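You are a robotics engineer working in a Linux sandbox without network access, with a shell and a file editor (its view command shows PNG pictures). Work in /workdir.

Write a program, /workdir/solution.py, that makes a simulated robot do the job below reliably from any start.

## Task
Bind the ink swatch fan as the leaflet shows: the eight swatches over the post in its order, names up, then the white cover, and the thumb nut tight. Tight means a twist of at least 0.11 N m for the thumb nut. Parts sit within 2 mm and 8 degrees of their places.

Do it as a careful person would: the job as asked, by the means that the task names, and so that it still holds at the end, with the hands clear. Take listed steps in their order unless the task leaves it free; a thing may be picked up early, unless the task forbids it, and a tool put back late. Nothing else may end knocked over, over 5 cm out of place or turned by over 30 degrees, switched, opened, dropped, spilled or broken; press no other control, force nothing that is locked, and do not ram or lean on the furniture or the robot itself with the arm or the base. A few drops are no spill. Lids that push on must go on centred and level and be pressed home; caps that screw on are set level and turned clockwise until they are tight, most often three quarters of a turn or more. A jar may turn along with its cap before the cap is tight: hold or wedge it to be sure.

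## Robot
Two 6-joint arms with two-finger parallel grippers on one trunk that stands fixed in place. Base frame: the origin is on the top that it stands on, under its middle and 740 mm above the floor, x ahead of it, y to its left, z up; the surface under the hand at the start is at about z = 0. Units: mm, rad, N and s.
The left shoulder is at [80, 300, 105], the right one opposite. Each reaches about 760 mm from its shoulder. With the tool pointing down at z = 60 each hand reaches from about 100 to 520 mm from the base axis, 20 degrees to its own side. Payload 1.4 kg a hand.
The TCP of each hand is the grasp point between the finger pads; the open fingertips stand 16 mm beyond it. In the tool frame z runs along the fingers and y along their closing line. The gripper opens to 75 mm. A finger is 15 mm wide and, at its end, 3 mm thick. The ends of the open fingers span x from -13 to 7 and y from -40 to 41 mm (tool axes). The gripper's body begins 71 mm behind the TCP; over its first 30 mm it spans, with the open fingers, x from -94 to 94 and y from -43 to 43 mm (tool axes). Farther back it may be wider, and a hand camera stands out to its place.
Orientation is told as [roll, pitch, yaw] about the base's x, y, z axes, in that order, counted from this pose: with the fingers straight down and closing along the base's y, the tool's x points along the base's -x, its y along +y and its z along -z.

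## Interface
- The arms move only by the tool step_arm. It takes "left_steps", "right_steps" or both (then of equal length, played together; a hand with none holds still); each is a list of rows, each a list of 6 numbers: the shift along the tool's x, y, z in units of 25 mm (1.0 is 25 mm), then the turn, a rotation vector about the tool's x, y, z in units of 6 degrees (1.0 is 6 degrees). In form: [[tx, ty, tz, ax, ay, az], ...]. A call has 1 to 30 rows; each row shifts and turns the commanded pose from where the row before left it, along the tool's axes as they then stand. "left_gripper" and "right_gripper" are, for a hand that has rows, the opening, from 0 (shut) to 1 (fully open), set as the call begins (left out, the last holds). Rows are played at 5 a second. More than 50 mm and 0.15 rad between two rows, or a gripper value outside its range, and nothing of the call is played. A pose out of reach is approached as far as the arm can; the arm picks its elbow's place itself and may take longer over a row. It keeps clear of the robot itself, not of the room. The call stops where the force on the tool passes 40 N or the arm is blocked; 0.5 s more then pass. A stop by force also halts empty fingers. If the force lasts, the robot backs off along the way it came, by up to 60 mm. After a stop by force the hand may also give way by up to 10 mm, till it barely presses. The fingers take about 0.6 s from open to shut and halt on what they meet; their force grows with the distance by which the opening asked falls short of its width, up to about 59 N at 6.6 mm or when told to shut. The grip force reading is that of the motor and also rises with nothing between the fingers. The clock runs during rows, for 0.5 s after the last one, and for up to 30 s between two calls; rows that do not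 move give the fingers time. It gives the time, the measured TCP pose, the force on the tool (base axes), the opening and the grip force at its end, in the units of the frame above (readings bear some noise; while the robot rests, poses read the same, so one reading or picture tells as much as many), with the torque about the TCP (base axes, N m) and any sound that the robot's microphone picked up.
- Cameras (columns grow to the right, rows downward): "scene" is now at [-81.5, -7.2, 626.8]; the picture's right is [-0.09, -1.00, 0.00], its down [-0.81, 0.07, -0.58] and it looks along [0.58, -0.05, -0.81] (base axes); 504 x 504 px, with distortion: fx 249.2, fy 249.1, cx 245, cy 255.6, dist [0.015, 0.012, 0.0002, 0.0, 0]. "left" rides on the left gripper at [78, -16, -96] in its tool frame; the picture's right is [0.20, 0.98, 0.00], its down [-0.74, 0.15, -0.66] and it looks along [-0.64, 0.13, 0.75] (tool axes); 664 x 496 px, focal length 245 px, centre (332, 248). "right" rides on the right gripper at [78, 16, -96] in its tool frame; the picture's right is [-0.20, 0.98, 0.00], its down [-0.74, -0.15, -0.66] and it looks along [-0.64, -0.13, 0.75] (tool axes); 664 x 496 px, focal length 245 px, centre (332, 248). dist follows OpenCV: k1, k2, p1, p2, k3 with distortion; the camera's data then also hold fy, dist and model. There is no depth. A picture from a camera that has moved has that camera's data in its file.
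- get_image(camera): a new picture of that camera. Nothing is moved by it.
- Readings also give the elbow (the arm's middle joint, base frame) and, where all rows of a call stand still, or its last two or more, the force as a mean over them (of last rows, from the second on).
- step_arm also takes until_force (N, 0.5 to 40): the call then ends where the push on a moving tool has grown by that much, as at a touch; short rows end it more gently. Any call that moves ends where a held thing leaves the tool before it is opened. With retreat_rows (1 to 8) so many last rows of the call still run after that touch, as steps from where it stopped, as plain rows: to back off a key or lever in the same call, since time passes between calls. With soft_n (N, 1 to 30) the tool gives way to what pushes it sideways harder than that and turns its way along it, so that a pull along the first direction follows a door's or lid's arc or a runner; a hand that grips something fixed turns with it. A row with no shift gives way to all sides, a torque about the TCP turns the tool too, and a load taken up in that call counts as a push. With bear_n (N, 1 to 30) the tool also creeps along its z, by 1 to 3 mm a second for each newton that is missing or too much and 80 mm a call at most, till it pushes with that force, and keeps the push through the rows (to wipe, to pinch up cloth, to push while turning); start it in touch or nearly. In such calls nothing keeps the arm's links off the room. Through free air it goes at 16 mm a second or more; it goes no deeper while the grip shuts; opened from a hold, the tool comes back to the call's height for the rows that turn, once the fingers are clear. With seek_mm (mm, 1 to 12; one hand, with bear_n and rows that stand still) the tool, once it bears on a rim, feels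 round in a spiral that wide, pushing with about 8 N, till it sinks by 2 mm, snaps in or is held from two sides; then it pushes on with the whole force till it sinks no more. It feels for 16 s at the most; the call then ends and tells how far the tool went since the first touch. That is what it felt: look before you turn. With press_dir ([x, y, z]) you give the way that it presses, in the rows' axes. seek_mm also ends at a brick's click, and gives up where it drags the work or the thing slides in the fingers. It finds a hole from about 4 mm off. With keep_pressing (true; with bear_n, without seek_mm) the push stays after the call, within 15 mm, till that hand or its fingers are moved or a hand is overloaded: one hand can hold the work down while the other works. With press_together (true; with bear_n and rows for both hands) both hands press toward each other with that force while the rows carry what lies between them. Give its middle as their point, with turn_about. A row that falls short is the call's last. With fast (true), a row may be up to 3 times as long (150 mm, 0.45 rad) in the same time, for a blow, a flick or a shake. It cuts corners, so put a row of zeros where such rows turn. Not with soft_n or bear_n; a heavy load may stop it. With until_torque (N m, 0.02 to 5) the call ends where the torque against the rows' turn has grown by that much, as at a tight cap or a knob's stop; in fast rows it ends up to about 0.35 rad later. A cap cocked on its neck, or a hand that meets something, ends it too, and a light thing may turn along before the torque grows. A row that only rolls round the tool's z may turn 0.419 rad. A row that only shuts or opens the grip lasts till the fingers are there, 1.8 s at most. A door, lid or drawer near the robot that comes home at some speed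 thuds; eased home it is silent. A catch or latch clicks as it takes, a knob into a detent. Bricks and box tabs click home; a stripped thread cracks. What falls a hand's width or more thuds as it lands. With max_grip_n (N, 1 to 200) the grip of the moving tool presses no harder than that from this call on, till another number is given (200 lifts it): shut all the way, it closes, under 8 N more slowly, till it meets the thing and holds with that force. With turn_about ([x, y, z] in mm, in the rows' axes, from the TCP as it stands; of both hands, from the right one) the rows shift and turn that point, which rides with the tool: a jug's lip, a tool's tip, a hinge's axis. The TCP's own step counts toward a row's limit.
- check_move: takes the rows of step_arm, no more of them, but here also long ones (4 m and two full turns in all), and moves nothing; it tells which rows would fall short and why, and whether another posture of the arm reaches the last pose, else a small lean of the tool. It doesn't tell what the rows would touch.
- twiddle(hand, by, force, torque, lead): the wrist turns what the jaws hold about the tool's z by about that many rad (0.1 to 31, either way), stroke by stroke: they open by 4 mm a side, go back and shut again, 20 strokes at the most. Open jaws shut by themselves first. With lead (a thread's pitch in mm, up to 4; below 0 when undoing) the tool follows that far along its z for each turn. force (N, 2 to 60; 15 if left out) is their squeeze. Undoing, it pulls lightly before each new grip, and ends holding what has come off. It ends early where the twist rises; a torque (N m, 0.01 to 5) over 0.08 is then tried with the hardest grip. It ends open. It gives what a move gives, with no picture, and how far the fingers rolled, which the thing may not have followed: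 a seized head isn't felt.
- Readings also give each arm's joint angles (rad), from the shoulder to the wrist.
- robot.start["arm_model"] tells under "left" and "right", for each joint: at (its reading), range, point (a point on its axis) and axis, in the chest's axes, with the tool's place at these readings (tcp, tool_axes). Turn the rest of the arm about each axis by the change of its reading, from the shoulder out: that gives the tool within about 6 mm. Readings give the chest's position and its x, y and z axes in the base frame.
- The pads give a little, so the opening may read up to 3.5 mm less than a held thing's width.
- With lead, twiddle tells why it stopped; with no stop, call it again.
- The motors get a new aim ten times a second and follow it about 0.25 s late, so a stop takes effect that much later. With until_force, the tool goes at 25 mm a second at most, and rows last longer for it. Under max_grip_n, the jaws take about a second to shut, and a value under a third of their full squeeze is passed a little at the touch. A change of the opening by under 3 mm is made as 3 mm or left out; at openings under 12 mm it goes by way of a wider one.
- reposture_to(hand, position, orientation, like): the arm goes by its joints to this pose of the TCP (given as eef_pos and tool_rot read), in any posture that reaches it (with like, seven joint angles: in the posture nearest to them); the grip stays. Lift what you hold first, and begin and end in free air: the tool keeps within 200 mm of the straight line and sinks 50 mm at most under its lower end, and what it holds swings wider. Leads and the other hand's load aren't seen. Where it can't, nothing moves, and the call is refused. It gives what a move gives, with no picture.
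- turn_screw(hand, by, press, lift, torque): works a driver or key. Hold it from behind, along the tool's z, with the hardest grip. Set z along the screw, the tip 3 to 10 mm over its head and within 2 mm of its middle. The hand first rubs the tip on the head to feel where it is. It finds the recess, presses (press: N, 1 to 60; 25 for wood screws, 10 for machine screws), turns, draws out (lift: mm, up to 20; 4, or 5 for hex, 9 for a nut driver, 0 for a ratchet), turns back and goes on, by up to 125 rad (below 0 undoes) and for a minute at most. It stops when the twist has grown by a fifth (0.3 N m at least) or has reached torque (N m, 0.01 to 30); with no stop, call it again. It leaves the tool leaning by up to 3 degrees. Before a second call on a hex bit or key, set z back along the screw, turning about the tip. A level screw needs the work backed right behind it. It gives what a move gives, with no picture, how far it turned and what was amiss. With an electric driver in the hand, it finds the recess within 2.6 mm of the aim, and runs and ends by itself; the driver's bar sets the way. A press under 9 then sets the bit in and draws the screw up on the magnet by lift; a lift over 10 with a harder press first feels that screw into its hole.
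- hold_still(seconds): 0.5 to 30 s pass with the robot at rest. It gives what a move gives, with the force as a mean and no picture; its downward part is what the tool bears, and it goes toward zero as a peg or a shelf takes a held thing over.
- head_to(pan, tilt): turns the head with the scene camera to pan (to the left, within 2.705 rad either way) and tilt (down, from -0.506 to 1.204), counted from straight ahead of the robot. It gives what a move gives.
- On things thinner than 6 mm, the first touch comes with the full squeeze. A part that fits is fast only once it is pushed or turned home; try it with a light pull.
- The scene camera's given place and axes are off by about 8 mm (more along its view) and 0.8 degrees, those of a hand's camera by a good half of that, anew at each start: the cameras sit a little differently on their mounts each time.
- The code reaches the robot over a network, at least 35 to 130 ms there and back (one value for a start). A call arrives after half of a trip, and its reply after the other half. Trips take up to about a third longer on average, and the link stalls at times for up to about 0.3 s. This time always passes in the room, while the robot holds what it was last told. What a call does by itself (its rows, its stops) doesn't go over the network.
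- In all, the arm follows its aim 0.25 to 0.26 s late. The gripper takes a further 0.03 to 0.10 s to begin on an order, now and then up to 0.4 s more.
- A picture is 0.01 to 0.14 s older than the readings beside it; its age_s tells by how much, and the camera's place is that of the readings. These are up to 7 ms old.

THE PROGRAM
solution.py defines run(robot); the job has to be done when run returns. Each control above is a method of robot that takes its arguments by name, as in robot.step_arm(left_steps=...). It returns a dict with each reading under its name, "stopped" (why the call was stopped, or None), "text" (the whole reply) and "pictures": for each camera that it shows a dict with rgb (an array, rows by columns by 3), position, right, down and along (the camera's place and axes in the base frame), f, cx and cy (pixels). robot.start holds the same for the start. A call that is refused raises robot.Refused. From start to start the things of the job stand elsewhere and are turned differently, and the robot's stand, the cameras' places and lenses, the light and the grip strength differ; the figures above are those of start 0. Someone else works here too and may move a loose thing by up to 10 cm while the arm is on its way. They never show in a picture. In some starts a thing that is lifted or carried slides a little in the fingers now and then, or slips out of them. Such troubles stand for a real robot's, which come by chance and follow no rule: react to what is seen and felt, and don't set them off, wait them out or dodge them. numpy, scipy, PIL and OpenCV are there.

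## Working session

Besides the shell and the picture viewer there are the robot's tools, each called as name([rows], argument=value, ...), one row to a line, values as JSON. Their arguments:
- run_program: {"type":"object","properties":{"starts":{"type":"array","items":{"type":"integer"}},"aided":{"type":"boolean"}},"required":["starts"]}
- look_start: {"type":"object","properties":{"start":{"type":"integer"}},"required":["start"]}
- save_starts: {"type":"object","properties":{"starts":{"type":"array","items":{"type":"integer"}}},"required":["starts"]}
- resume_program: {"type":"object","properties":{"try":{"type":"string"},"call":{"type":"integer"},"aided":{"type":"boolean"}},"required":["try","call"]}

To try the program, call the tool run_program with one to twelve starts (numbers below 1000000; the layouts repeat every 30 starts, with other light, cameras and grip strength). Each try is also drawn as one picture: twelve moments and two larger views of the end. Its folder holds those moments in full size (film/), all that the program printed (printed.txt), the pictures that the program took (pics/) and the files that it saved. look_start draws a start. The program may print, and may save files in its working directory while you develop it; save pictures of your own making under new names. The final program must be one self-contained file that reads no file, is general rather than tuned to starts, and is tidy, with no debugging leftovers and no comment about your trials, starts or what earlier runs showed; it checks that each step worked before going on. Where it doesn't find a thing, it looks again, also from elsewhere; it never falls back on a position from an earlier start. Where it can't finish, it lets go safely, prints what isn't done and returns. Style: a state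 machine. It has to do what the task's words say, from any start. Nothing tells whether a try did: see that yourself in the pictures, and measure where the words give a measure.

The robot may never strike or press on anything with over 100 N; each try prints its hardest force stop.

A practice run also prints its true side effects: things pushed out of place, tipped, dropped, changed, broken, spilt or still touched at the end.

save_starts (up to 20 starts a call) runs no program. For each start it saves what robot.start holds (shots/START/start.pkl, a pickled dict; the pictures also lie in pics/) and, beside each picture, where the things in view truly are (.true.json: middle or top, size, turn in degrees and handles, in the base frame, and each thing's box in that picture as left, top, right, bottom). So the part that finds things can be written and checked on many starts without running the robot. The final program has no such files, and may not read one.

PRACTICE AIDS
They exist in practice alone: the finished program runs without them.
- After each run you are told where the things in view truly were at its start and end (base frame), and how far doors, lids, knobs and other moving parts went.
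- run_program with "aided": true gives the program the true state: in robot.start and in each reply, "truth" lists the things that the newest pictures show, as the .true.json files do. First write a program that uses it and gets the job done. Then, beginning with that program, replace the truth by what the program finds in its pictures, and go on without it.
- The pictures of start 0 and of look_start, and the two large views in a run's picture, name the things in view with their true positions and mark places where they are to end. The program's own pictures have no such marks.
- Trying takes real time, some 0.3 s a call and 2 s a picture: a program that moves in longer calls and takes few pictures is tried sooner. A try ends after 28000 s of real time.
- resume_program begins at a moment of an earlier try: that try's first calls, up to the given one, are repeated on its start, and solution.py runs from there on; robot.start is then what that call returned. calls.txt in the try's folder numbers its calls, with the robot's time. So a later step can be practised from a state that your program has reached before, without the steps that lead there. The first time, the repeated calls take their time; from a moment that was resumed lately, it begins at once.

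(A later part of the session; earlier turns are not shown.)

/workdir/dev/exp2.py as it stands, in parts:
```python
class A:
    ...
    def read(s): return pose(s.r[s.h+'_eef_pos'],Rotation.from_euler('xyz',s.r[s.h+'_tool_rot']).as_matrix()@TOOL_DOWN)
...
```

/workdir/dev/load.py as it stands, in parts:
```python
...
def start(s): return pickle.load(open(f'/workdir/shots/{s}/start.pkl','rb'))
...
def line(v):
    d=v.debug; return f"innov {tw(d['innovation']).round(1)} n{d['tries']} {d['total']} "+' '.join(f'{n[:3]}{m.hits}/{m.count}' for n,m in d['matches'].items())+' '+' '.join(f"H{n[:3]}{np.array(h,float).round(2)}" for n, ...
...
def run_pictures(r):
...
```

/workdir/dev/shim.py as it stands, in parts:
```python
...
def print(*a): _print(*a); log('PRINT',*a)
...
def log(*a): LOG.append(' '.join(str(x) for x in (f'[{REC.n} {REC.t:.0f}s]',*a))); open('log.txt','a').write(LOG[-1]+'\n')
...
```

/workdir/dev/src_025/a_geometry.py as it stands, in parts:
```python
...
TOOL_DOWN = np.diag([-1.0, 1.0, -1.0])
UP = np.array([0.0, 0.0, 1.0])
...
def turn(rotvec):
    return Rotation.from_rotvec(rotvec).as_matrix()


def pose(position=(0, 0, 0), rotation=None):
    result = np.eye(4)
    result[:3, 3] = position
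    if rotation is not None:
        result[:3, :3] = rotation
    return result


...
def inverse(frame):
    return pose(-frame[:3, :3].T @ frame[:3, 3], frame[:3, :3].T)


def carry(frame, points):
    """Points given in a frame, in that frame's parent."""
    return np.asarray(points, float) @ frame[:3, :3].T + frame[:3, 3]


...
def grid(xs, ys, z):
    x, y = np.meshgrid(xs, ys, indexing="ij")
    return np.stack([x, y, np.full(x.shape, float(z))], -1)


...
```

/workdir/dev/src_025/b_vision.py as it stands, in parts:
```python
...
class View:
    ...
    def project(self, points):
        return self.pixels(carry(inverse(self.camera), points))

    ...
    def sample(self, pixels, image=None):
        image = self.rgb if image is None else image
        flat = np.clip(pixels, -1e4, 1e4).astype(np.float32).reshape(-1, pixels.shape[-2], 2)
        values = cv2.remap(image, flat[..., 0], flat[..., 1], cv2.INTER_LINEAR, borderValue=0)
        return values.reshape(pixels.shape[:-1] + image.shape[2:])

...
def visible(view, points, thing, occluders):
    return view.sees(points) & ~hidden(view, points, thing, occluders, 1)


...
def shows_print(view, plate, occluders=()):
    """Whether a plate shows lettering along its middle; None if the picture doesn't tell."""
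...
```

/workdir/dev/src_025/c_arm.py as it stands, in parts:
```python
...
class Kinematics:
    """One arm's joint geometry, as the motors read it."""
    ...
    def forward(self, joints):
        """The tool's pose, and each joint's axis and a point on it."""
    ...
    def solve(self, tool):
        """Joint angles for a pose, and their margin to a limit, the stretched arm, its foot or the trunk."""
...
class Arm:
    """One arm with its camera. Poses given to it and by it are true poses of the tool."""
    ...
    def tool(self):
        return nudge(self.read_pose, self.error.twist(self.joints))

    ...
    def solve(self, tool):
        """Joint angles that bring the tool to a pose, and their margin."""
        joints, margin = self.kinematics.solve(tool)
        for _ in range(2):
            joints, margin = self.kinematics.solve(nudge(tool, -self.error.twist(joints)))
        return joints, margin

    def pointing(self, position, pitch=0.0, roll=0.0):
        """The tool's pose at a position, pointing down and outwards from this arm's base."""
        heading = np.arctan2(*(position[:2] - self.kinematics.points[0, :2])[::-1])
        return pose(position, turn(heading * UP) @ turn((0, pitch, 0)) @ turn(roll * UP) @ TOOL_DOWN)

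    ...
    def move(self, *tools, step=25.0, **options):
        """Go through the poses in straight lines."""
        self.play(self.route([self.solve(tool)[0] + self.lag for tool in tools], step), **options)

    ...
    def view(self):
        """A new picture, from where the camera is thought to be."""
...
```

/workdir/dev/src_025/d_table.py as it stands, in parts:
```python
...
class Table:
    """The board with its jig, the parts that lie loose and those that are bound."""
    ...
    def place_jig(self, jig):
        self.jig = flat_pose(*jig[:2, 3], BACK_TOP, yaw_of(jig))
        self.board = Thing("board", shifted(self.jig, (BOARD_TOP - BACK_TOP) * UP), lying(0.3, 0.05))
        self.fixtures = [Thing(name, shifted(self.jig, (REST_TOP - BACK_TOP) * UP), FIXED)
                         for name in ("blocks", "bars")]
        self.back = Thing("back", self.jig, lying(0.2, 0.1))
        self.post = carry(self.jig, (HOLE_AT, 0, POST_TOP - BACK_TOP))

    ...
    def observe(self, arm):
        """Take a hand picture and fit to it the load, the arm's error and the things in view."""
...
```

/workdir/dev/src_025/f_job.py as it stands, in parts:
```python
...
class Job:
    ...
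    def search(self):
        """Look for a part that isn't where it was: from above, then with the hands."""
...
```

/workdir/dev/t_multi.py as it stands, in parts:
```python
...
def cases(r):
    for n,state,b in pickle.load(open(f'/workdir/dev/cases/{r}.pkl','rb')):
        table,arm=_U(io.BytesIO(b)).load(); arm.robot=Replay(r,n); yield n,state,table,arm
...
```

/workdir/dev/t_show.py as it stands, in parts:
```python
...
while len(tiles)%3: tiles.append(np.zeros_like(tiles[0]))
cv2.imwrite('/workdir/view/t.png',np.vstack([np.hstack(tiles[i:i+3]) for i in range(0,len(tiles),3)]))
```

```bash
cd /workdir; cat dev/load.py; cat dev/t_dump.py | head -40; cat dev/x5.py; cat dev/x26.py; ls -la dev/cases; for r in 021_start16 022_start29 025_start76 025_start80; do grep -E "'(red|orange|yellow|green|blue|purple|brown)': \(False" runs/$r/log.txt | sed -E 's/^(\[[0-9]+).*\{/\1 {/' | cut -c1-150; done
```

```text
import pickle,json,sys,time,glob
exec(''.join(open(f).read() for f in sorted(glob.glob('/workdir/src/*.py'))))
def log(*a): pass
np.set_printoptions(suppress=True,linewidth=220,precision=2)
def short(n): return n.replace(' swatch','').replace('fan front ','').replace('thumb ','').replace('fan back cover','back')
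def truth(s): return {short(t['name']):t for t in json.load(open(f'/workdir/shots/{s}/pics/000_scene.true.json'))['things']}
def start(s): return pickle.load(open(f'/workdir/shots/{s}/start.pkl','rb'))
def tw(t): return np.r_[t[:3],np.degrees(t[3:])]
def overlay(view,things,sc=2,rows=340):
    im=view.rgb*(0.6+0.4*view.clear[...,None]); im=cv2.resize(im[:rows],None,fx=sc,fy=sc,interpolation=cv2.INTER_CUBIC).clip(0,255).astype(np.uint8).copy()
    for t in things:
        for p in view.project(carry(t.frame,t.shape.points)):
            if np.abs(p).max()<2000: cv2.circle(im,tuple(((p+.5)*sc-.5).round().astype(int)),1,(0,255,255),-1)
    return im[...,::-1]
def line(v):
    d=v.debug; return f"innov {tw(d['innovation']).round(1)} n{d['tries']} {d['total']} "+' '.join(f'{n[:3]}{m.hits}/{m.count}' for n,m in d['matches'].items())+' '+' '.join(f"H{n[:3]}{np.array(h,float).round(2)}" for n,h in d['holes'].items())
import os
class _U(pickle.Unpickler):
    def persistent_load(s,k): return None if k=='REC' else SHAPES[k[2:]] if k.startswith('S:') else globals()[k]
def rundir(r): return sorted(glob.glob(f'/workdir/runs/{r}*'))[0]
def states(r,pat='*'): return sorted(glob.glob(rundir(r)+f'/s/*_{pat}.pkl'))
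def load_state(p): return _U(open(p,'rb')).load()
_cache={}
def run_pictures(r):
    if r not in _cache:
        s,calls,fix=pickle.load(open(rundir(r)+'/log.pkl','rb'))
        calls=[('pad',{},{})]*int(open(rundir(r)+'/log.txt').readline()[1:].split()[0])+calls
        files=[f for f in sorted(glob.glob(rundir(r)+'/pics/*.png'),key=lambda f:int(os.path.basename(f).split('_')[0])) if not os.path.basename(f).startswith('000')]
        idx=[i+1 for i,c in enumerate(calls) if c[0]=='get_image']
        files=files[len(files)-len(idx):]
        _cache[r]=calls,dict(zip(idx,files))
    return _cache[r]
class Replay:
    def __init__(s,r,n): s.r,s.n=r,n
    def get_image(s,camera):
        calls,files=run_pictures(s.r); p=dict(calls[s.n-1][2]['pictures'][camera]); p['rgb']=cv2.imread(files[s.n])[...,::-1].copy()
        return {'pictures':{camera:p}}
Table.last_places=property(lambda s:s.__dict__.setdefault('_lp',{}),lambda s,v:s.__dict__.__setitem__('_lp',v)); Job.in_the_way=None; Grasp.level=False
def drops():
    for f in sorted(glob.glob('/workdir/dev/cases/drops_*.pkl')): yield from pickle.load(open(f,'rb'))
# dumps the inputs of every observe call of some runs
exec(open('/workdir/dev/t_replay.py').read().split("if __name__")[0])
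import io
class _P(pickle.Pickler):
    def persistent_id(s,o):
        if isinstance(o,Tape): return 'REC'
        if isinstance(o,(type,np.ndarray)):
            for k,v in globals().items():
                if v is o and (isinstance(o,np.ndarray) or o.__module__=='__main__'): return k
        for k,v in SHAPES.items():
            if v is o: return 'S:'+k
_obs=Table.observe
def observe(self,arm):
    b=io.BytesIO(); _P(b).dump((self,arm)); CASES.append((TAPE.n+1,STATE[0],b.getvalue())); return _obs(self,arm)
Table.observe=observe
_step=Job.step; STATE=[0]
def step(self,state): STATE[0]=state.__name__; return _step(self,state)
Job.step=step
os.makedirs('/workdir/dev/cases',exist_ok=True)
for r in sys.argv[1].split(','):
    CASES=[]
    for _ in replay(r,skip=('plan','survey','search')): pass
    pickle.dump(CASES,open(f'/workdir/dev/cases/{r}.pkl','wb')); print(r,len(CASES),flush=True)
exec(open('/workdir/dev/t_multi.py').read().split("if __name__")[0])
for r in sys.argv[1].split(','):
    FIX={f[5]:f for f in pickle.load(open(rundir(r)+'/log.pkl','rb'))[2]}
    t0=time.time(); N=0; sh=[]
    for n,state,table,arm in cases(r):
        table.place_jig(table.jig); N+=1
        held=arm.held and arm.held.frame.copy()
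        v=table.observe(arm); d=v.debug
        diff=carry(v.carrier,TIP)-carry(nudge(arm.read_pose,FIX[n][2]),TIP); s=d['total'][0]/max(d['total'][1],80); sh.append(s)
        if (np.linalg.norm(diff)>1.3 and state in('thread','lower','regrip','confirm')) or s<0.62 or (arm.held and 'load' not in v.seen): print(r[9:],n,state,diff.round(1),line(v)[:110],getattr(v,'load_match',''),flush=True)
    print(r,N,round(time.time()-t0),'share',np.percentile(sh,[5,25,50,75]))
exec(open('/workdir/dev/load.py').read())
import io
def err(a,b):
    t=Thing('red',a,0); return min(np.abs(t.corners()-t.at(f).corners()).max() for f in (b,b@HALF_TURN))
ok=0
for k,d in enumerate(drops()):
    if k%2!=int(sys.argv[1]) or d['bound']: continue
    out=[]; t0=time.time(); part=None
    for c in d['cases'][:3]:
        n,state,b=c
        table,arm=_U(io.BytesIO(b)).load(); arm.robot=Replay(d['run'],n); table.place_jig(table.jig)
        if part is None: table.let_go(Thing(d['name'],d['drop'],ROUGHLY,1.0))
        else: table.loose[d['name']]=part
        v=table.observe(arm); part=table.loose[d['name']]
        out.append((n,d['name'] in v.seen,'C' if part.doubt is CLOSELY else '',None if d['final'] is None else round(err(part.frame,d['final']))))
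    P=Planner(table,[arm])
    if not out[0][1] or not out[-1][1] or out[-1][3] is None or out[-1][3]>3: print(d['run'],d['name'],out,round(np.degrees(tilt_of(part.frame))),round(time.time()-t0,1),flush=True)
    else: ok+=1
print('ok',ok)
total 59252
drwxr-xr-x 2 agent agent    4096 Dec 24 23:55 .
drwxr-xr-x 8 agent agent    4096 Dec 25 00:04 ..
-rw-r--r-- 1 agent agent 2251463 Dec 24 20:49 019_start0.pkl
-rw-r--r-- 1 agent agent 2435568 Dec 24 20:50 019_start10.pkl
-rw-r--r-- 1 agent agent 2433702 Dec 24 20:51 019_start11.pkl
-rw-r--r-- 1 agent agent 2650066 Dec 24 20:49 019_start12.pkl
-rw-r--r-- 1 agent agent 2632169 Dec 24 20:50 019_start13.pkl
-rw-r--r-- 1 agent agent 2482602 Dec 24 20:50 019_start14.pkl
-rw-r--r-- 1 agent agent 2571119 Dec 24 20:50 019_start15.pkl
-rw-r--r-- 1 agent agent 2310579 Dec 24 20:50 019_start16.pkl
-rw-r--r-- 1 agent agent 3013285 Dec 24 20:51 019_start17.pkl
-rw-r--r-- 1 agent agent 2555475 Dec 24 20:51 019_start19.pkl
-rw-r--r-- 1 agent agent 2363180 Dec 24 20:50 019_start7.pkl
-rw-r--r-- 1 agent agent 1408442 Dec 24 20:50 019_start9.pkl
-rw-r--r-- 1 agent agent 1618338 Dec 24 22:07 021_start0.pkl
-rw-r--r-- 1 agent agent 2081633 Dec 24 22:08 021_start16.pkl
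-rw-r--r-- 1 agent agent 2465976 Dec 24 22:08 021_start20.pkl
-rw-r--r-- 1 agent agent 2224888 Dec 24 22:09 021_start21.pkl
-rw-r--r-- 1 agent agent 2538039 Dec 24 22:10 021_start22.pkl
-rw-r--r-- 1 agent agent 2785093 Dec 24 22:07 021_start23.pkl
-rw-r--r-- 1 agent agent 2185994 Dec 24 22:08 021_start24.pkl
-rw-r--r-- 1 agent agent 2224169 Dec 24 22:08 021_start25.pkl
-rw-r--r-- 1 agent agent 2454927 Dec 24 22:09 021_start26.pkl
-rw-r--r-- 1 agent agent 2264299 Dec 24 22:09 021_start27.pkl
-rw-r--r-- 1 agent agent 2220950 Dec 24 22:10 021_start28.pkl
-rw-r--r-- 1 agent agent 2276950 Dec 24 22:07 021_start9.pkl
-rw-r--r-- 1 agent agent 2402831 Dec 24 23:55 drops_a.pkl
-rw-r--r-- 1 agent agent 1762970 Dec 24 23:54 drops_b.pkl
[111 {'blue': (True, 0.66), 'brown': (False, 0.86)}
[113 {'blue': (True, 0.88), 'brown': (False, 0.65)}
[117 {'brown': (False, 0.2)}
[13 {'red': (True, -1.49), 'orange': (False, 0.72), 'green': (True, -0.2), 'purple': (True, 0.2), 'grey': (True, 1.12), 'cover': (None, 0.0)}
[160 {'yellow': (False, 0.92), 'blue': (None, 0.69), 'brown': (None, 0.79)}
[178 {'blue': (None, 0.72), 'brown': (None, 0.84), 'yellow': (False, 0.82)}
[180 {'blue': (None, 0.72), 'brown': (None, 0.86), 'yellow': (False, 0.8)}
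[135 {'blue': (True, 0.62), 'brown': (False, 0.82)}
[137 {'blue': (True, 0.86), 'brown': (False, 0.54)}
[153 {'brown': (False, 0.78), 'blue': (True, 0.74)}
[155 {'brown': (False, 0.62), 'blue': (True, 0.73)}
[169 {'blue': (True, 0.61), 'brown': (False, 0.7)}
[171 {'blue': (True, 0.54), 'brown': (False, 0.4)}
[175 {'brown': (False, 0.2)}
[185 {'brown': (False, 0.61), 'blue': (True, 0.61)}
[187 {'brown': (False, 0.42), 'blue': (True, 0.54)}
[191 {'brown': (False, 0.2)}
```

```bash
cd /workdir; cat dev/t_replay.py dev/t_multi.py | head -70; (timeout 560 python3 dev/t_dump.py 025_start74,025_start72 > /tmp/d1.txt 2>&1 &) ; timeout 560 python3 dev/t_dump.py 025_start73,025_start76 ; cat /tmp/d1.txt
```

```text
# replays every state of a run against its recorded replies; usage: t_replay.py run... 
exec(open('/workdir/dev/load.py').read())
class Diverged(Exception): pass
class Tape:
    class Refused(Exception): pass
    def __init__(s,r,n): s.r,s.n=r,n; s.calls,s.files=run_pictures(r)
    def __getattr__(s,name):
        def f(**kw):
            if s.n>=len(s.calls) or s.calls[s.n][0]!=name: raise Diverged(f'{s.n}: {name}')
            s.n+=1
            if name=='get_image':
                if kw['camera'] not in s.calls[s.n-1][2]['pictures']: raise Diverged(f'{s.n}: camera')
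                return Replay(s.r,s.n).get_image(**kw)
            return s.calls[s.n-1][2]
        return f
def upgrade(j):
    if not j.table: return
    t=j.table
    if not hasattr(t,'fixtures'): t.place_jig(t.jig)
    if j.grasp and not hasattr(j.grasp,'play'): j.grasp.play=14.0
    for th in [t.back,t.nut,*t.bound,*t.loose.values()]+[a.held for a in j.arms]:
        if th is not None and 'hole_known' in th.__dict__: th.hole_clue=1.0*th.__dict__.pop('hole_known')
    if not hasattr(j.planner,'setbacks'): j.planner.setbacks=collections.Counter()
    if j.grasp and not hasattr(j.grasp,'key'): j.grasp.key=0
def sequence(r):
    out=[]
    for l in open(rundir(r)+'/log.txt'):
        w=l.split()
        if len(w)>3 and w[2]=='STATE': out.append((int(w[0][1:]),w[3]))
    return out
TAPE=None; OUT=[]
def log(*a): OUT.append((TAPE.n if TAPE else 0,)+a)
def replay(r,lo=0,hi=10**6,skip=('plan',)):
    global TAPE
    seq=sequence(r)
    for k,(n,name) in enumerate(seq):
        if not lo<=n<=hi or name in skip: continue
        j=load_state(f'{rundir(r)}/s/{n:03d}_{name}.pkl'); upgrade(j)
        TAPE=j.robot=Tape(r,n)
        for a in j.arms: a.robot=TAPE
        OUT.clear()
        try: nxt=j.step(getattr(j,name)); got=(TAPE.n,nxt.__name__ if nxt else None)
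        except Diverged as e: got=('diverged',str(e))
        want=seq[k+1] if k+1<len(seq) else None
        yield n,name,j,got,want
if __name__=='__main__':
    stats=[]
    _lr=looks_right
    def looks_right(view,part,match,occluders=()):
        ok=_lr(view,part,match,occluders); caller=sys._getframe(1).f_code.co_name
        stats.append((caller,part.name,match.agreement,colour_share(view,part,occluders),ok,TAPE.r,TAPE.n)); return ok
    _rf=Table.read_face
    for r in sys.argv[1].split(','):
        for n,name,j,got,want in replay(r,*map(int,sys.argv[2:])):
            if got!=want and want: print(r,n,name,j.name,'got',got,'want',want,[o for o in OUT if o[1] in('refit','accept','brass')][-3:],flush=True)
    pickle.dump(stats,open(f'/workdir/dev/stats_{sys.argv[1][:20]}.pkl','wb'))
exec(open('/workdir/dev/load.py').read())
import io
def cases(r):
    for n,state,b in pickle.load(open(f'/workdir/dev/cases/{r}.pkl','rb')):
        table,arm=_U(io.BytesIO(b)).load(); arm.robot=Replay(r,n); yield n,state,table,arm
def rank(m): return (m[0]+2*m[2])/max(m[1]+2*m[3],80)
if __name__=='__main__':
  for r in sys.argv[1].split(','):
    for n,state,table,arm in cases(r):
        view=arm.view(); doubt=arm.error.advance(arm.joints); view.carrier=arm.tool
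        view.balance(table.board,table.solids()+arm.loads)
        if arm.held and not arm.held.leans:
            close,tool=view.with_fingers(),view.carrier; res=[]
            for along,reach in((0,5),(-2.5,2),(2.5,2)):
lower: the red part isn't as it was in the fingers
pick: the left hand fell short of its pose
pick: the left hand fell short of its pose
pick: the right hand fell short of its pose
pick: the hand doesn't get to the grey part
pick: the hand doesn't get to the grey part
pick: the hand doesn't get to the grey part
Not done: these parts are not on the post: grey, cover, nut
025_start73 137
thread: the red part isn't as it was in the fingers
thread: stopped in row 4 (left hand): the held thing left the tool; the commanded pose is now the measured one
The fan is bound and its nut is tight.
025_start76 131
lay_out: stopped in row 29 (left hand): the held thing left the tool; the commanded pose is now the measured one
pick: the yellow part isn't as it was in the fingers
pick: the yellow part isn't as it was in the fingers
pick: the yellow part isn't as it was in the fingers
Not done: these parts are not on the post: yellow, green, blue, purple, brown, grey, cover, nut
025_start74 94
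```

```bash
cd /workdir; cat > dev/t_faces.py <<'EOF'
# dumps rectified faces of the plates that read_face gets: t_faces.py TAG runs...
exec(open('/workdir/dev/t_multi.py').read().split("if __name__")[0])
OUTF=[]
_rf=Table.read_face
def rf(view,plate,occluders):
    _rf(view,plate,occluders)
    pts=carry(plate.frame,grid(np.arange(-60,60.1,1.0),np.arange(-19,19.1,1.0),0))
    OUTF.append(dict(run=CUR[0],n=CUR[1],name=plate.name,known=plate.hole_known,rgb=view.sample(view.project(pts)).astype(np.float16),seen=visible(view,pts.reshape(-1,3),plate,occluders).reshape(pts.shape[:2]),
        board=view.board_colour,eye=carry(inverse(plate.frame),view.eye),old=shows_print(view,plate,occluders)))
Table.read_face=staticmethod(rf)
for r in sys.argv[2:]:
    for n,state,table,arm in cases(r):
        if state in('thread','lower','regrip'): continue
        CUR=(r,n); table.place_jig(table.jig); table.observe(arm)
    print(r,len(OUTF),flush=True)
    pickle.dump(OUTF,open(f'/workdir/dev/cases/faces_{sys.argv[1]}.pkl','wb'))
EOF
sleep 60; cat /tmp/d1.txt | tail -2
(OMP_NUM_THREADS=1 python3 dev/t_faces.py a 025_start74 025_start76 021_start16 019_start0 019_start10 019_start11 019_start12 019_start13 021_start20 021_start21 021_start22 > /tmp/fa.txt 2>&1 &); (OMP_NUM_THREADS=1 python3 dev/t_faces.py b 025_start73 025_start72 019_start14 019_start15 019_start17 019_start19 021_start23 021_start24 021_start25 021_start26 021_start27 021_start28 > /tmp/fb.txt 2>&1 &) ; sleep 5; grep -l check_move dev/*.py
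```

```text
Not done: these parts are not on the post: brown, grey, cover, nut
025_start72 179
dev/x_self.py
```

```bash
cd /workdir; cat dev/x_self.py; cat dev/build.sh; python3 - <<'EOF'
import pickle,numpy as np
s=pickle.load(open('/workdir/shots/0/start.pkl','rb'))
m=s['arm_model']['left']
for k in m: print(k,np.round(m[k],3).tolist())
EOF
```

```text
import re
def experiment(robot):
    arm=Arm(robot,'left'); base=arm.kinematics.points[0]; first=True
    for heading in (0,-40,-70):
      for z in (27,40,62,85,110):
        for pitch in (0,-15,-29):
          o=[]
          for roll in (0,0.9,-0.9,1.7):
            h=np.radians(heading); rs=np.arange(260,115,-5.0)
            frames=[arm.pointing(np.array([base[0]+r*np.cos(h),base[1]+r*np.sin(h),z]),np.radians(pitch),roll) for r in rs]
            rows=[];c=arm.command
            for f in frames:
                st=inverse(c)@f; c=f
                rows.append(np.r_[st[:3,3]/25,Rotation.from_matrix(st[:3,:3]).as_rotvec(degrees=True)/6].tolist())
            r=robot.r.check_move(left_steps=rows); t=r['text']
            if first: log(t, {k:v for k,v in r.items() if k!='text'}); first=False
            m=re.search(r'row (\d+): ([^;)]*)',t)
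            if m:
                k=int(m.group(1))-1; j,mg=arm.kinematics.solve(frames[k]); o.append(f"{rs[k]:.0f} {m.group(2)[-12:]} j2 {j[1]:.2f} j3 {j[2]:.2f} m {mg:.2f}")
            else: o.append('ok')
          log(heading,z,pitch,' | '.join(o))
#!/bin/bash
cd /workdir; cat src/*.py dev/shim.py "$@" > solution.py; python3 -m py_compile solution.py && wc -l solution.py
at [0.008, 0.439, 0.0, 1.349, 1.383, 1.566, 0.009]
range [[-2.583, 3.019], [-1.536, 2.059], [0.0, 0.0], [0.035, 3.054], [-1.536, 1.536], [0.035, 3.107], [-2.059, 2.059]]
point [[60.0, 300.0, -40.9], [80.0, 299.8, 0.0], [80.0, 299.8, 0.0], [192.2, 299.0, 239.0], [444.4, 297.0, 244.8], [481.7, 296.8, 169.7], [441.1, 296.9, 135.6]]
axis [[0.0, 0.0, -1.0], [0.008, 1.0, 0.0], [0.0, 0.0, 0.0], [0.008, 1.0, 0.0], [0.008, 1.0, 0.0], [1.0, -0.008, -0.03], [0.03, 0.004, 1.0]]Traceback (most recent call last):
  File "<stdin>", line 4, in <module>
    return _wrapfunc(a, 'round', decimals=decimals, out=out)
    return _wrapit(obj, method, *args, **kwds)
    result = getattr(arr, method)(*args, **kwds)
numpy._core._exceptions._UFuncOutputCastingError: Cannot cast ufunc 'multiply' output from dtype('float64') to dtype('bool') with casting rule 'same_kind'
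```

```bash
cd /workdir; cat > dev/x_trunk.py <<'EOF'
import re
def experiment(robot):
    other=Arm(robot,'right'); other.move(other.pointing(np.array([300,-450,200.]),-0.3)); other.move(other.pointing(np.array([100,-600,250.]),-0.3))
    arm=Arm(robot,'left'); base=arm.kinematics.points[0]; rnd=np.random.default_rng(0); out=[]
    while len(out)<700:
        r,z,pitch,roll,side=rnd.uniform(170,540),rnd.uniform(25,130),rnd.uniform(-0.6,0.55),rnd.uniform(-2,2),rnd.uniform(-0.55,0.55)*(rnd.random()<0.5)
        hs=np.radians(np.arange(-42,-100,-2.0))
        frames=[]
        for h in hs:
            p=np.array([base[0]+r*np.cos(h),base[1]+r*np.sin(h),z])
            frames.append(pose(p,turn(h*UP)@turn((0,pitch,0))@turn((side,0,0))@turn(roll*UP)@TOOL_DOWN))
        if arm.kinematics.solve(frames[0])[1]<0.03: continue
        rows=[];c=arm.command
        for f in frames:
            st=inverse(c)@f; c=f
            rows.append(np.r_[st[:3,3]/25,Rotation.from_matrix(st[:3,:3]).as_rotvec(degrees=True)/6].tolist())
        t=robot.r.check_move(left_steps=rows)['text']
        if len(out)<3: log(t)
        out.append((frames,t))
    pickle.dump((out,robot.start['arm_model'],robot.start['chest position']),open('trunk.pkl','wb'))
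EOF
dev/build.sh dev/x_trunk.py
```

```text
2059 solution.py
```

run_program(starts=[0])

```text
start 0: the program ran to its end; ended at 6 s after 2 calls; force stops 0; side effects: none; picture: runs/026_start0/film.png
truly, at the start (base frame, mm): red swatch middle [252.0, 35.0, 20.0], turned 0.0 degrees; orange swatch middle [388.0, 35.0, 20.0], turned -180.0 degrees; yellow swatch middle [388.0, -285.0, 20.0], turned 0.0 degrees; green swatch middle [252.0, 175.0, 20.0], turned 0.0 degrees; blue swatch middle [252.0, -215.0, 20.0], turned -180.0 degrees; purple swatch middle [388.0, 175.0, 20.0], turned -180.0 degrees; brown swatch middle [388.0, -215.0, 20.0], turned 0.0 degrees; grey swatch middle [252.0, 105.0, 20.0], turned -180.0 degrees; fan front cover middle [388.0, 105.0, 21.0], turned 0.0 degrees; thumb nut middle [389.0, -337.0, 17.0], turned 173.0 degrees; fan back cover middle [320.0, -90.0, 32.0], turned -90.0 degrees; beige project board middle [320.0, -90.0, 23.0], turned -90.0 degrees; green t-shirt middle [521.0, 598.0, 34.0], its own corners (two of the hem, then the upper outer ends) [[489.0, 587.0, 13.0], [515.0, 580.0, 5.0], [579.0, 512.0, 5.0], [494.0, 698.0, 6.0]], the middle of its top edge [565.0, 615.0, 6.0], 21% lying open; shirt basket middle [520.0, 600.0, 43.0], turned -90.0 degrees; leaflet middle [578.0, -1.0, 133.0], turned -91.0 degrees; folded red t-shirt middle [95.0, 605.0, 31.0], turned -89.0 degrees
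truly, at the end (base frame, mm): red swatch middle [252.0, 35.0, 20.0], turned 0.0 degrees; orange swatch middle [388.0, 35.0, 20.0], turned -180.0 degrees; yellow swatch middle [388.0, -285.0, 20.0], turned 0.0 degrees; green swatch middle [252.0, 175.0, 20.0], turned 0.0 degrees; blue swatch middle [252.0, -215.0, 20.0], turned -180.0 degrees; purple swatch middle [388.0, 175.0, 20.0], turned -180.0 degrees; brown swatch middle [388.0, -215.0, 20.0], turned 0.0 degrees; grey swatch middle [252.0, 105.0, 20.0], turned -180.0 degrees; fan front cover middle [388.0, 105.0, 21.0], turned 0.0 degrees; thumb nut middle [389.0, -337.0, 17.0], turned 173.0 degrees; green t-shirt middle [521.0, 598.0, 34.0], its own corners (two of the hem, then the upper outer ends) [[489.0, 587.0, 13.0], [515.0, 580.0, 5.0], [579.0, 512.0, 5.0], [494.0, 698.0, 6.0]], the middle of its top edge [565.0, 615.0, 6.0], 21% lying open; shirt basket middle [520.0, 600.0, 43.0], turned -90.0 degrees; leaflet middle [578.0, -1.0, 133.0], turned -91.0 degrees; fan back cover middle [320.0, -90.0, 32.0], turned -90.0 degrees; beige project board middle [320.0, -90.0, 23.0], turned -90.0 degrees; folded red t-shirt middle [95.0, 605.0, 31.0], turned -89.0 degrees
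CRASH Interrupted('the right hand fell short of its pose')
real 7 cpu 1
```

```bash
cd /workdir; sed -i 's/; other.move(other.pointing(np.array(\[100,-600,250.\]),-0.3))//; s/np.array(\[300,-450,200.\]),-0.3/np.array([300,-520,180.]),-0.4/' dev/x_trunk.py; dev/build.sh dev/x_trunk.py; cat /tmp/fa.txt /tmp/fb.txt
```

```text
2059 solution.py
Traceback (most recent call last):
  File "/workdir/dev/t_faces.py", line 14, in <module>
    CUR=(r,n); table.place_jig(table.jig); table.observe(arm)
                                           ~~~~~~~~~~~~~^^^^^
  File "<string>", line 1186, in observe
  File "<string>", line 955, in view
  File "<string>", line 36, in get_image
KeyError: 'left'
Traceback (most recent call last):
  File "/workdir/dev/t_faces.py", line 14, in <module>
    CUR=(r,n); table.place_jig(table.jig); table.observe(arm)
                                           ~~~~~~~~~~~~~^^^^^
  File "<string>", line 1186, in observe
  File "<string>", line 955, in view
  File "<string>", line 36, in get_image
KeyError: 'right'
```

run_program(starts=[0])

```text
start 0: the program ran to its end; ended at 78 s after 701 calls; force stops 0; side effects: none; picture: runs/027_start0/film.png
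truly, at the start (base frame, mm): red swatch middle [252.0, 35.0, 20.0], turned 0.0 degrees; orange swatch middle [388.0, 35.0, 20.0], turned -180.0 degrees; yellow swatch middle [388.0, -285.0, 20.0], turned 0.0 degrees; green swatch middle [252.0, 175.0, 20.0], turned 0.0 degrees; blue swatch middle [252.0, -215.0, 20.0], turned -180.0 degrees; purple swatch middle [388.0, 175.0, 20.0], turned -180.0 degrees; brown swatch middle [388.0, -215.0, 20.0], turned 0.0 degrees; grey swatch middle [252.0, 105.0, 20.0], turned -180.0 degrees; fan front cover middle [388.0, 105.0, 21.0], turned 0.0 degrees; thumb nut middle [389.0, -337.0, 17.0], turned 173.0 degrees; fan back cover middle [320.0, -90.0, 32.0], turned -90.0 degrees; beige project board middle [320.0, -90.0, 23.0], turned -90.0 degrees; green t-shirt middle [521.0, 598.0, 34.0], its own corners (two of the hem, then the upper outer ends) [[489.0, 587.0, 13.0], [515.0, 580.0, 5.0], [579.0, 512.0, 5.0], [494.0, 698.0, 6.0]], the middle of its top edge [565.0, 615.0, 6.0], 21% lying open; shirt basket middle [520.0, 600.0, 43.0], turned -90.0 degrees; leaflet middle [578.0, -1.0, 133.0], turned -91.0 degrees; folded red t-shirt middle [95.0, 605.0, 31.0], turned -89.0 degrees
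truly, at the end (base frame, mm): red swatch middle [252.0, 35.0, 20.0], turned 0.0 degrees; orange swatch middle [388.0, 35.0, 20.0], turned -180.0 degrees; yellow swatch middle [388.0, -285.0, 20.0], turned 0.0 degrees; green swatch middle [252.0, 175.0, 20.0], turned 0.0 degrees; blue swatch middle [252.0, -215.0, 20.0], turned -180.0 degrees; purple swatch middle [388.0, 175.0, 20.0], turned -180.0 degrees; brown swatch middle [388.0, -215.0, 20.0], turned 0.0 degrees; grey swatch middle [252.0, 105.0, 20.0], turned -180.0 degrees; fan front cover middle [388.0, 105.0, 21.0], turned 0.0 degrees; thumb nut middle [389.0, -337.0, 17.0], turned 173.0 degrees; green t-shirt middle [521.0, 598.0, 34.0], its own corners (two of the hem, then the upper outer ends) [[489.0, 587.0, 13.0], [515.0, 580.0, 5.0], [579.0, 512.0, 5.0], [494.0, 698.0, 6.0]], the middle of its top edge [565.0, 615.0, 6.0], 21% lying open; shirt basket middle [520.0, 600.0, 43.0], turned -90.0 degrees; leaflet middle [578.0, -1.0, 133.0], turned -91.0 degrees; fan back cover middle [320.0, -90.0, 32.0], turned -90.0 degrees; beige project board middle [320.0, -90.0, 23.0], turned -90.0 degrees; folded red t-shirt middle [95.0, 605.0, 31.0], turned -89.0 degrees
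real 334 cpu 5
```

```bash
cd /workdir; python3 - <<'EOF'
s=open('dev/t_faces.py').read()
s=s.replace("        CUR=(r,n); table.place_jig(table.jig); table.observe(arm)","        CUR=(r,n); table.place_jig(table.jig)\n        try: table.observe(arm)\n        except KeyError: pass")
open('dev/t_faces.py','w').write(s)
EOF
cp -r src /tmp/src_faces; 
(OMP_NUM_THREADS=1 python3 dev/t_faces.py a 025_start74 025_start76 021_start16 019_start0 019_start10 019_start11 019_start12 019_start13 021_start20 021_start21 021_start22 > /tmp/fa.txt 2>&1 &); (OMP_NUM_THREADS=1 python3 dev/t_faces.py b 025_start73 025_start72 019_start14 019_start15 019_start17 019_start19 021_start23 021_start24 021_start25 021_start26 021_start27 021_start28 > /tmp/fb.txt 2>&1 &)
cut -c1-700 runs/027_start0/log.txt | head -8
cat > dev/x30.py <<'EOF'
exec(open('/workdir/dev/load.py').read())
import re
out,model,chest=pickle.load(open('/workdir/runs/027_start0/trunk.pkl','rb'))
K=Kinematics(model['left'],np.array(chest))
cnt=collections.Counter(); data=[]
for frames,t in out:
    m=re.search(r'row (\d+): ([^;)]*)',t)
    cnt[m and m.group(2)]+=1
    if m and 'body' in m.group(2) and int(m.group(1))>1:
        k=int(m.group(1))-1; data.append((frames[k-1],frames[k]))
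print(cnt,len(data))
pickle.dump(data,open('/workdir/dev/trunk_data.pkl','wb'))
import matplotlib; matplotlib.use('Agg'); import matplotlib.pyplot as plt
fig,ax=plt.subplots(1,4,figsize=(16,7))
for a,b in data:
    j=K.solve(b)[0]; tool,pts,axes=K.forward(j)
    P=[tool[:3,3],carry(tool,(78,0,-96)),carry(tool,K.wrist),pts[3]]
    for x,p in zip(ax,P): x.plot(p[0],p[1],'k.',ms=3); x.set_aspect('equal'); x.grid(True)
plt.tight_layout(); plt.savefig('/workdir/view/t.png',dpi=80)
EOF
python3 dev/x30.py
```

```text
[1 3s] left hand would fall short: row 22, 23, 24, 25, 26, 27, 28, 29 (row 22: the arm would meet the robot's body; short by 15.0 mm and 0.035 rad; no clear posture reaches the last pose from here)
[1 3s] every row is in reach
[1 3s] left hand would fall short: row 22, 23, 24, 25, 26, 27, 28, 29 (row 22: the arm would meet the robot's body; short by 5.0 mm and 0.017 rad; no clear posture reaches the last pose from here)
Counter({"the arm would meet the robot's body": 497, None: 186, 'the arm would meet the other arm': 17}) 496Traceback (most recent call last):
  File "/workdir/dev/x30.py", line 13, in <module>
    import matplotlib; matplotlib.use('Agg'); import matplotlib.pyplot as plt
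    ^^^^^^^^^^^^^^^^^
ModuleNotFoundError: No module named 'matplotlib'
```

```bash
cd /workdir; python3 - <<'EOF'
s=open('dev/x30.py').read().split('import matplotlib')[0]
s+='''
im=np.full((700,1600,3),255,np.uint8)
for k in range(4):
    for g in range(-200,301,50):
        cv2.line(im,(k*400,int(450-g*1.3)),(k*400+390,int(450-g*1.3)),(220,220,220)); cv2.putText(im,str(g),(k*400,int(450-g*1.3)),0,0.4,(0,0,0))
    for g in range(0,301,50):
        cv2.line(im,(k*400+int(g*1.3),0),(k*400+int(g*1.3),700),(220,220,220)); cv2.putText(im,str(g),(k*400+int(g*1.3),690),0,0.4,(0,0,0))
for a,b in data:
    j=K.solve(b)[0]; tool,pts,axes=K.forward(j)
    P=[tool[:3,3],carry(tool,(78,0,-96)),carry(tool,K.wrist),pts[3]]
    for k,p in enumerate(P): cv2.circle(im,(k*400+int(p[0]*1.3),int(450-p[1]*1.3)),2,(int(np.clip(p[2],0,255)),0,255-int(np.clip(p[2],0,255))),-1)
cv2.imwrite('/workdir/view/t.png',im)
'''
open('dev/x30.py','w').write(s)
EOF
python3 dev/x30.py
```

```text
Counter({"the arm would meet the robot's body": 497, None: 186, 'the arm would meet the other arm': 17}) 496
```

View /workdir/view/t.png

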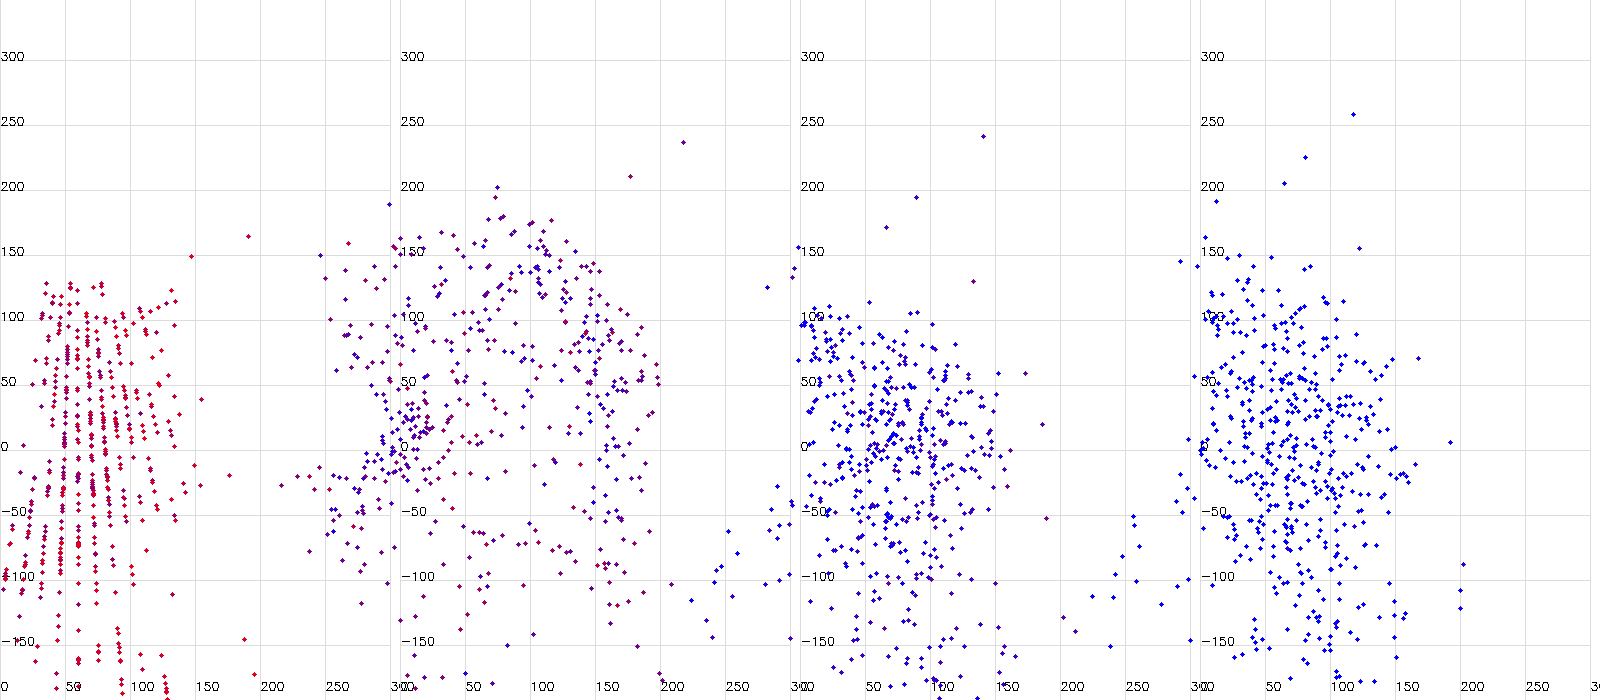

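```bash
cd /workdir; cat > dev/x31.py <<'EOF'
exec(open('/workdir/dev/load.py').read())
import re
out,model,chest=pickle.load(open('/workdir/runs/027_start0/trunk.pkl','rb'))
K=Kinematics(model['left'],np.array(chest))
data=pickle.load(open('/workdir/dev/trunk_data.pkl','rb'))
def P(b):
    j=K.solve(b)[0]; tool,pts,axes=K.forward(j)
    return np.array([tool[:3,3],carry(tool,(78,-16,-96)),carry(tool,(-78,0,-96)),carry(tool,K.wrist),pts[3],(pts[3]+pts[2])/2,carry(tool,(0,0,-96))])
A=np.array([P(b) for a,b in data])
names='tcp cam anti wrist j4 fore body'.split()
for x0 in (-80,-60,-40,-20,0):
    d=np.hypot(A[...,0]-x0,A[...,1])
    print(x0,'min all',np.percentile(d[:,:6].min(1),[5,25,50,75,95,99,100]).round(),'tcp,cam',np.percentile(d[:,:2].min(1),[5,50,95,99,100]).round())
mx=A[:,:2,0].min(1); print('min x of tcp,cam',np.percentile(mx,[5,25,50,75,90,95,99,100]))
for i in np.argsort(-mx)[:25]: print(A[i,0].round(),'cam',A[i,1].round(),'anti',A[i,2].round(),'j4',A[i,4].round(),round(K.solve(data[i][1])[1],2))
for r,n,s in(('025_start69',169,'left'),('025_start73',338,'right')):
    rep=run_pictures(r)[0][n-1][2]; t=pose(rep[s+'_eef_pos'],Rotation.from_euler('xyz',rep[s+'_tool_rot']).as_matrix()@TOOL_DOWN)
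    print(r,t[:3,3],'cam',carry(t,(78,-16 if s=='left' else 16,-96)).round(),'anti',carry(t,(-78,0,-96)).round(),rep[s+'_joint angles'])
EOF
python3 dev/x31.py
```

```text
-80 min all [ 65.  87. 110. 137. 172. 205. 242.] tcp,cam [ 68. 147. 222. 284. 317.]
-60 min all [ 49.  71.  92. 119. 153. 186. 222.] tcp,cam [ 51. 131. 210. 271. 300.]
-40 min all [ 36.  56.  78. 102. 133. 170. 202.] tcp,cam [ 39. 114. 196. 259. 286.]
-20 min all [ 22.  41.  65.  86. 114. 150. 188.] tcp,cam [ 25. 101. 179. 246. 272.]
0 min all [ 12.  32.  53.  72.  98. 131. 178.] tcp,cam [ 17.  86. 165. 227. 256.]
min x of tcp,cam [-44.68   0.35  40.46  79.26 108.87 122.87 151.39 190.79]
[191. 165.  53.] cam [212. 249. 142.] anti [ 89. 154. 122.] j4 [ 81. 225. 256.] 0.29
[ 188. -146.   31.] cam [209. -88. 139.] anti [  73. -130.   73.] j4 [ 68. -76. 215.] 0.47
[ 169. -213.   42.] cam [ 174. -103.   99.] anti [ 103. -235.  144.] j4 [ 101. -144.  263.] 0.35
[ 196. -173.   28.] cam [167. -68.  89.] anti [ 127. -216.  121.] j4 [ 105. -136.  244.] 0.4
[154. -28.  58.] cam [190.  67. 130.] anti [ 66. -27. 145.] j4 [ 76.  55. 270.] 0.63
[155.  39.  61.] cam [151. 103. 168.] anti [ 70. -24. 126.] j4 [ 61.  -5. 274.] 0.53
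[ 151. -214.   28.] cam [ 202. -157.  127.] anti [  51. -169.   86.] j4 [  64. -103.  222.] 0.32
[149. -12.  43.] cam [176.  66. 137.] anti [ 54. -31. 119.] j4 [ 60.  23. 260.] 0.6
[143. -33.  63.] cam [169. -36. 185.] anti [ 30. -37. 112.] j4 [ 26. -61. 262.] 0.37
[138.  28.  49.] cam [138.  71. 166.] anti [ 62. -51. 106.] j4 [ 57. -63. 255.] 0.32
[135. 114.  59.] cam [184.  70. 164.] anti [ 37.  60. 111.] j4 [ 51. -26. 234.] 0.06
[ 135. -233.   40.] cam [ 152. -115.   76.] anti [ 137. -245.  163.] j4 [ 149. -144.  266.] 0.31
[134. -50. 110.] cam [158.  42. 191.] anti [ 28. -44. 174.] j4 [ 33.  36. 302.] 0.5
[134.  41.  64.] cam [180.  -8. 169.] anti [ 31.  20. 129.] j4 [ 40. -54. 261.] 0.08
[134.   2.  59.] cam [176. 105. 115.] anti [ 58.  11. 156.] j4 [ 74. 105. 270.] 0.49
[ 133. -217.   59.] cam [ 163. -108.  111.] anti [  77. -225.  169.] j4 [  91. -132.  284.] 0.36
[132. 122.  29.] cam [168. 221.  96.] anti [ 52. 120. 124.] j4 [ 65. 205. 247.] 0.3
[ 131. -204.   36.] cam [136. -87.  80.] anti [ 151. -223.  157.] j4 [ 158. -125.  264.] 0.38
[135. -54.  70.] cam [130.  43. 147.] anti [ 27. -74. 126.] j4 [ 15.  -1. 256.] 0.5
[130.  57.  57.] cam [177.  65. 172.] anti [ 59. -23. 119.] j4 [ 83. -70. 259.] 0.09
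[129.  22.  52.] cam [172. 100. 140.] anti [ 69. -18. 153.] j4 [ 90.  26. 293.] 0.46
[ 128. -187.   38.] cam [144. -85. 107.] anti [  91. -226.  149.] j4 [ 101. -154.  278.] 0.28
[128. 112. 107.] cam [148. 119. 230.] anti [ 18.  79. 152.] j4 [ 10.  45. 299.] 0.15
[ 124. -158.   44.] cam [ 205. -162.  139.] anti [  48. -150.  141.] j4 [  83. -164.  285.] 0.15
[124.  76.  37.] cam [162. 112. 150.] anti [ 92. -22. 105.] j4 [122. -47. 248.] 0.23
025_start69 [150.2 -11.2  39.6] cam [ 45. -26. 105.] anti [191.  -3. 156.] [1.325, 0.157, 0.0, 1.984, 0.862, 1.892, 1.337]
025_start73 [201.2 157.6  63.7] cam [226. 140. 185.] anti [ 87. 155. 112.] [1.517, 0.754, 0.0, 1.19, 1.145, 2.053, -1.646]
```

```bash
cd /workdir; cat > dev/x32.py <<'EOF'
exec(open('/workdir/dev/x31.py').read().split("for x0 in")[0])
from scipy.optimize import least_squares
def dist(A,p):
    col=np.hypot(A[...,0]-p[0],A[...,1]); 
    low=np.linalg.norm(np.maximum(np.abs(A-(p[1],0,0))-(0,p[2],p[3]),0),axis=-1)
    foot=np.hypot(A[...,0]-60,A[...,1]+300)
    return np.c_[col[:,:5]-p[4:9],low[:,:3]-p[9:12],foot[:,:3]-p[12:15]]
best=None
rnd=np.random.default_rng(0)
for k in range(40):
    p0=np.r_[rnd.uniform(-80,20),rnd.uniform(-30,80),rnd.uniform(100,300),rnd.uniform(0,120),rnd.uniform(40,110,11)]
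    r=least_squares(lambda p:dist(A,p).min(1),p0,loss='soft_l1',f_scale=5)
    if best is None or r.cost<best.cost: best=r
print(best.x.round(),np.percentile(best.fun,[1,5,25,50,75,95,99]).round(),np.bincount(dist(A,best.x).argmin(1)))
EOF
python3 dev/x32.py; cat /tmp/fa.txt /tmp/fb.txt
```

```text
[-49.  64. 193. 196.  88.  47.  73.  58.  54.  11.  12.  11. 113.  73.  80.] [-21. -12.  -7.  -0.   7.  19.  26.] [ 28  53  76   4   9 186  48  73  13   0   6]
025_start74 136
025_start73 157
```

```bash
cd /workdir; for f in runs/02[25]*/log.txt; do if grep -q "DROP nut" $f; then echo $f $(grep "DROP nut" $f | sed 's/.*nut//' | tr -s ' ') $(awk '/DROP nut/{t=1} t&&/brass|refit nut|plan nut/{printf "%s ", $3} t&&/STATE start_nut/{exit}' $f | cut -c1-80) '|' $(tail -1 $f | cut -c1-70); fi; done; echo; grep -h -B8 "STOPPED.*left the tool" runs/0[12]*/log.txt | grep STATE | awk '{print $4,$5}' | sort | uniq -c | sort -rn | head -40 | tr '\n' ';'; cat /tmp/fa.txt /tmp/fb.txt
```

```text
runs/022_start1/log.txt [ 12.81 -48.4 79.02] 39 refit brass refit brass refit brass refit brass refit brass refit brass refit br | [584 1115s] PRINT Not done: these parts are not on the post: nut
runs/022_start29/log.txt [ 1.68 44.89 83.06] -43 | [579 1128s] PRINT The fan is bound and its nut is tight.
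runs/022_start4/log.txt [-79.88 1.02 38.15] 90 refit STATE plan | [668 1320s] PRINT The fan is bound and its nut is tight.
runs/025_start60/log.txt [-0.85 45.7 56.79] 46 | [708 1321s] PRINT Not done: the nut is on the post, but not known to b
runs/025_start67/log.txt [-75. 3.97 80.68] 101 refit STATE plan | [549 1045s] PRINT The fan is bound and its nut is tight.
runs/025_start69/log.txt [-76.06 -13.36 74.19] 61 refit STATE | [202 390s] PRINT Not done: these parts are not on the post: yellow, gr
runs/025_start70/log.txt [ 0.56 45.32 56.56] 54 refit brass refit brass refit brass refit brass refit brass refit brass refit br | [677 1405s] PRINT Not done: these parts are not on the post: nut
runs/025_start76/log.txt [-74.82 -0.67 50.55] 90 refit STATE plan | [474 924s] PRINT The fan is bound and its nut is tight.
runs/025_start77/log.txt [ 22.31 -77.21 79.56] 28 refit brass refit brass refit brass refit brass STATE plan refit brass refit bra | [676 1355s] PRINT The fan is bound and its nut is tight.
runs/025_start79/log.txt [-74.71 4.8 57.58] 90 refit STATE plan | [660 1240s] PRINT The fan is bound and its nut is tight.
runs/025_start80/log.txt [ -28.3 -144.31 81.29] 45 refit STATE plan refit STATE plan | [586 1082s] PRINT The fan is bound and its nut is tight.
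runs/025_start81/log.txt [-29.49 -93.92 80.38] 22 refit STATE plan | [575 1141s] PRINT The fan is bound and its nut is tight.

      9 turn_nut nut;      6 regrip nut;      6 pick orange;      5 pick brown;      4 thread orange;      4 thread brown;      4 pick yellow;      3 thread yellow;      3 recover yellow;      3 recover nut;      3 pick purple;      3 pick green;      3 lay_out yellow;      2 thread cover;      2 plan grey;      2 plan brown;      2 pick grey;      2 pick cover;      2 lay_out green;      1 thread purple;      1 thread green;      1 thread blue;      1 recover red;      1 recover purple;      1 recover cover;      1 recover brown;      1 plan yellow;      1 plan red;      1 plan purple;      1 plan orange;      1 pick red;      1 locate red;      1 locate grey;      1 locate brown;      1 lay_out red;      1 lay_out purple;      1 lay_out orange;      1 lay_out cover;      1 lay_out brown;025_start74 136
025_start76 252
021_start16 342
019_start0 433
019_start10 544
025_start73 157
025_start72 351
019_start14 458
019_start15 570
```

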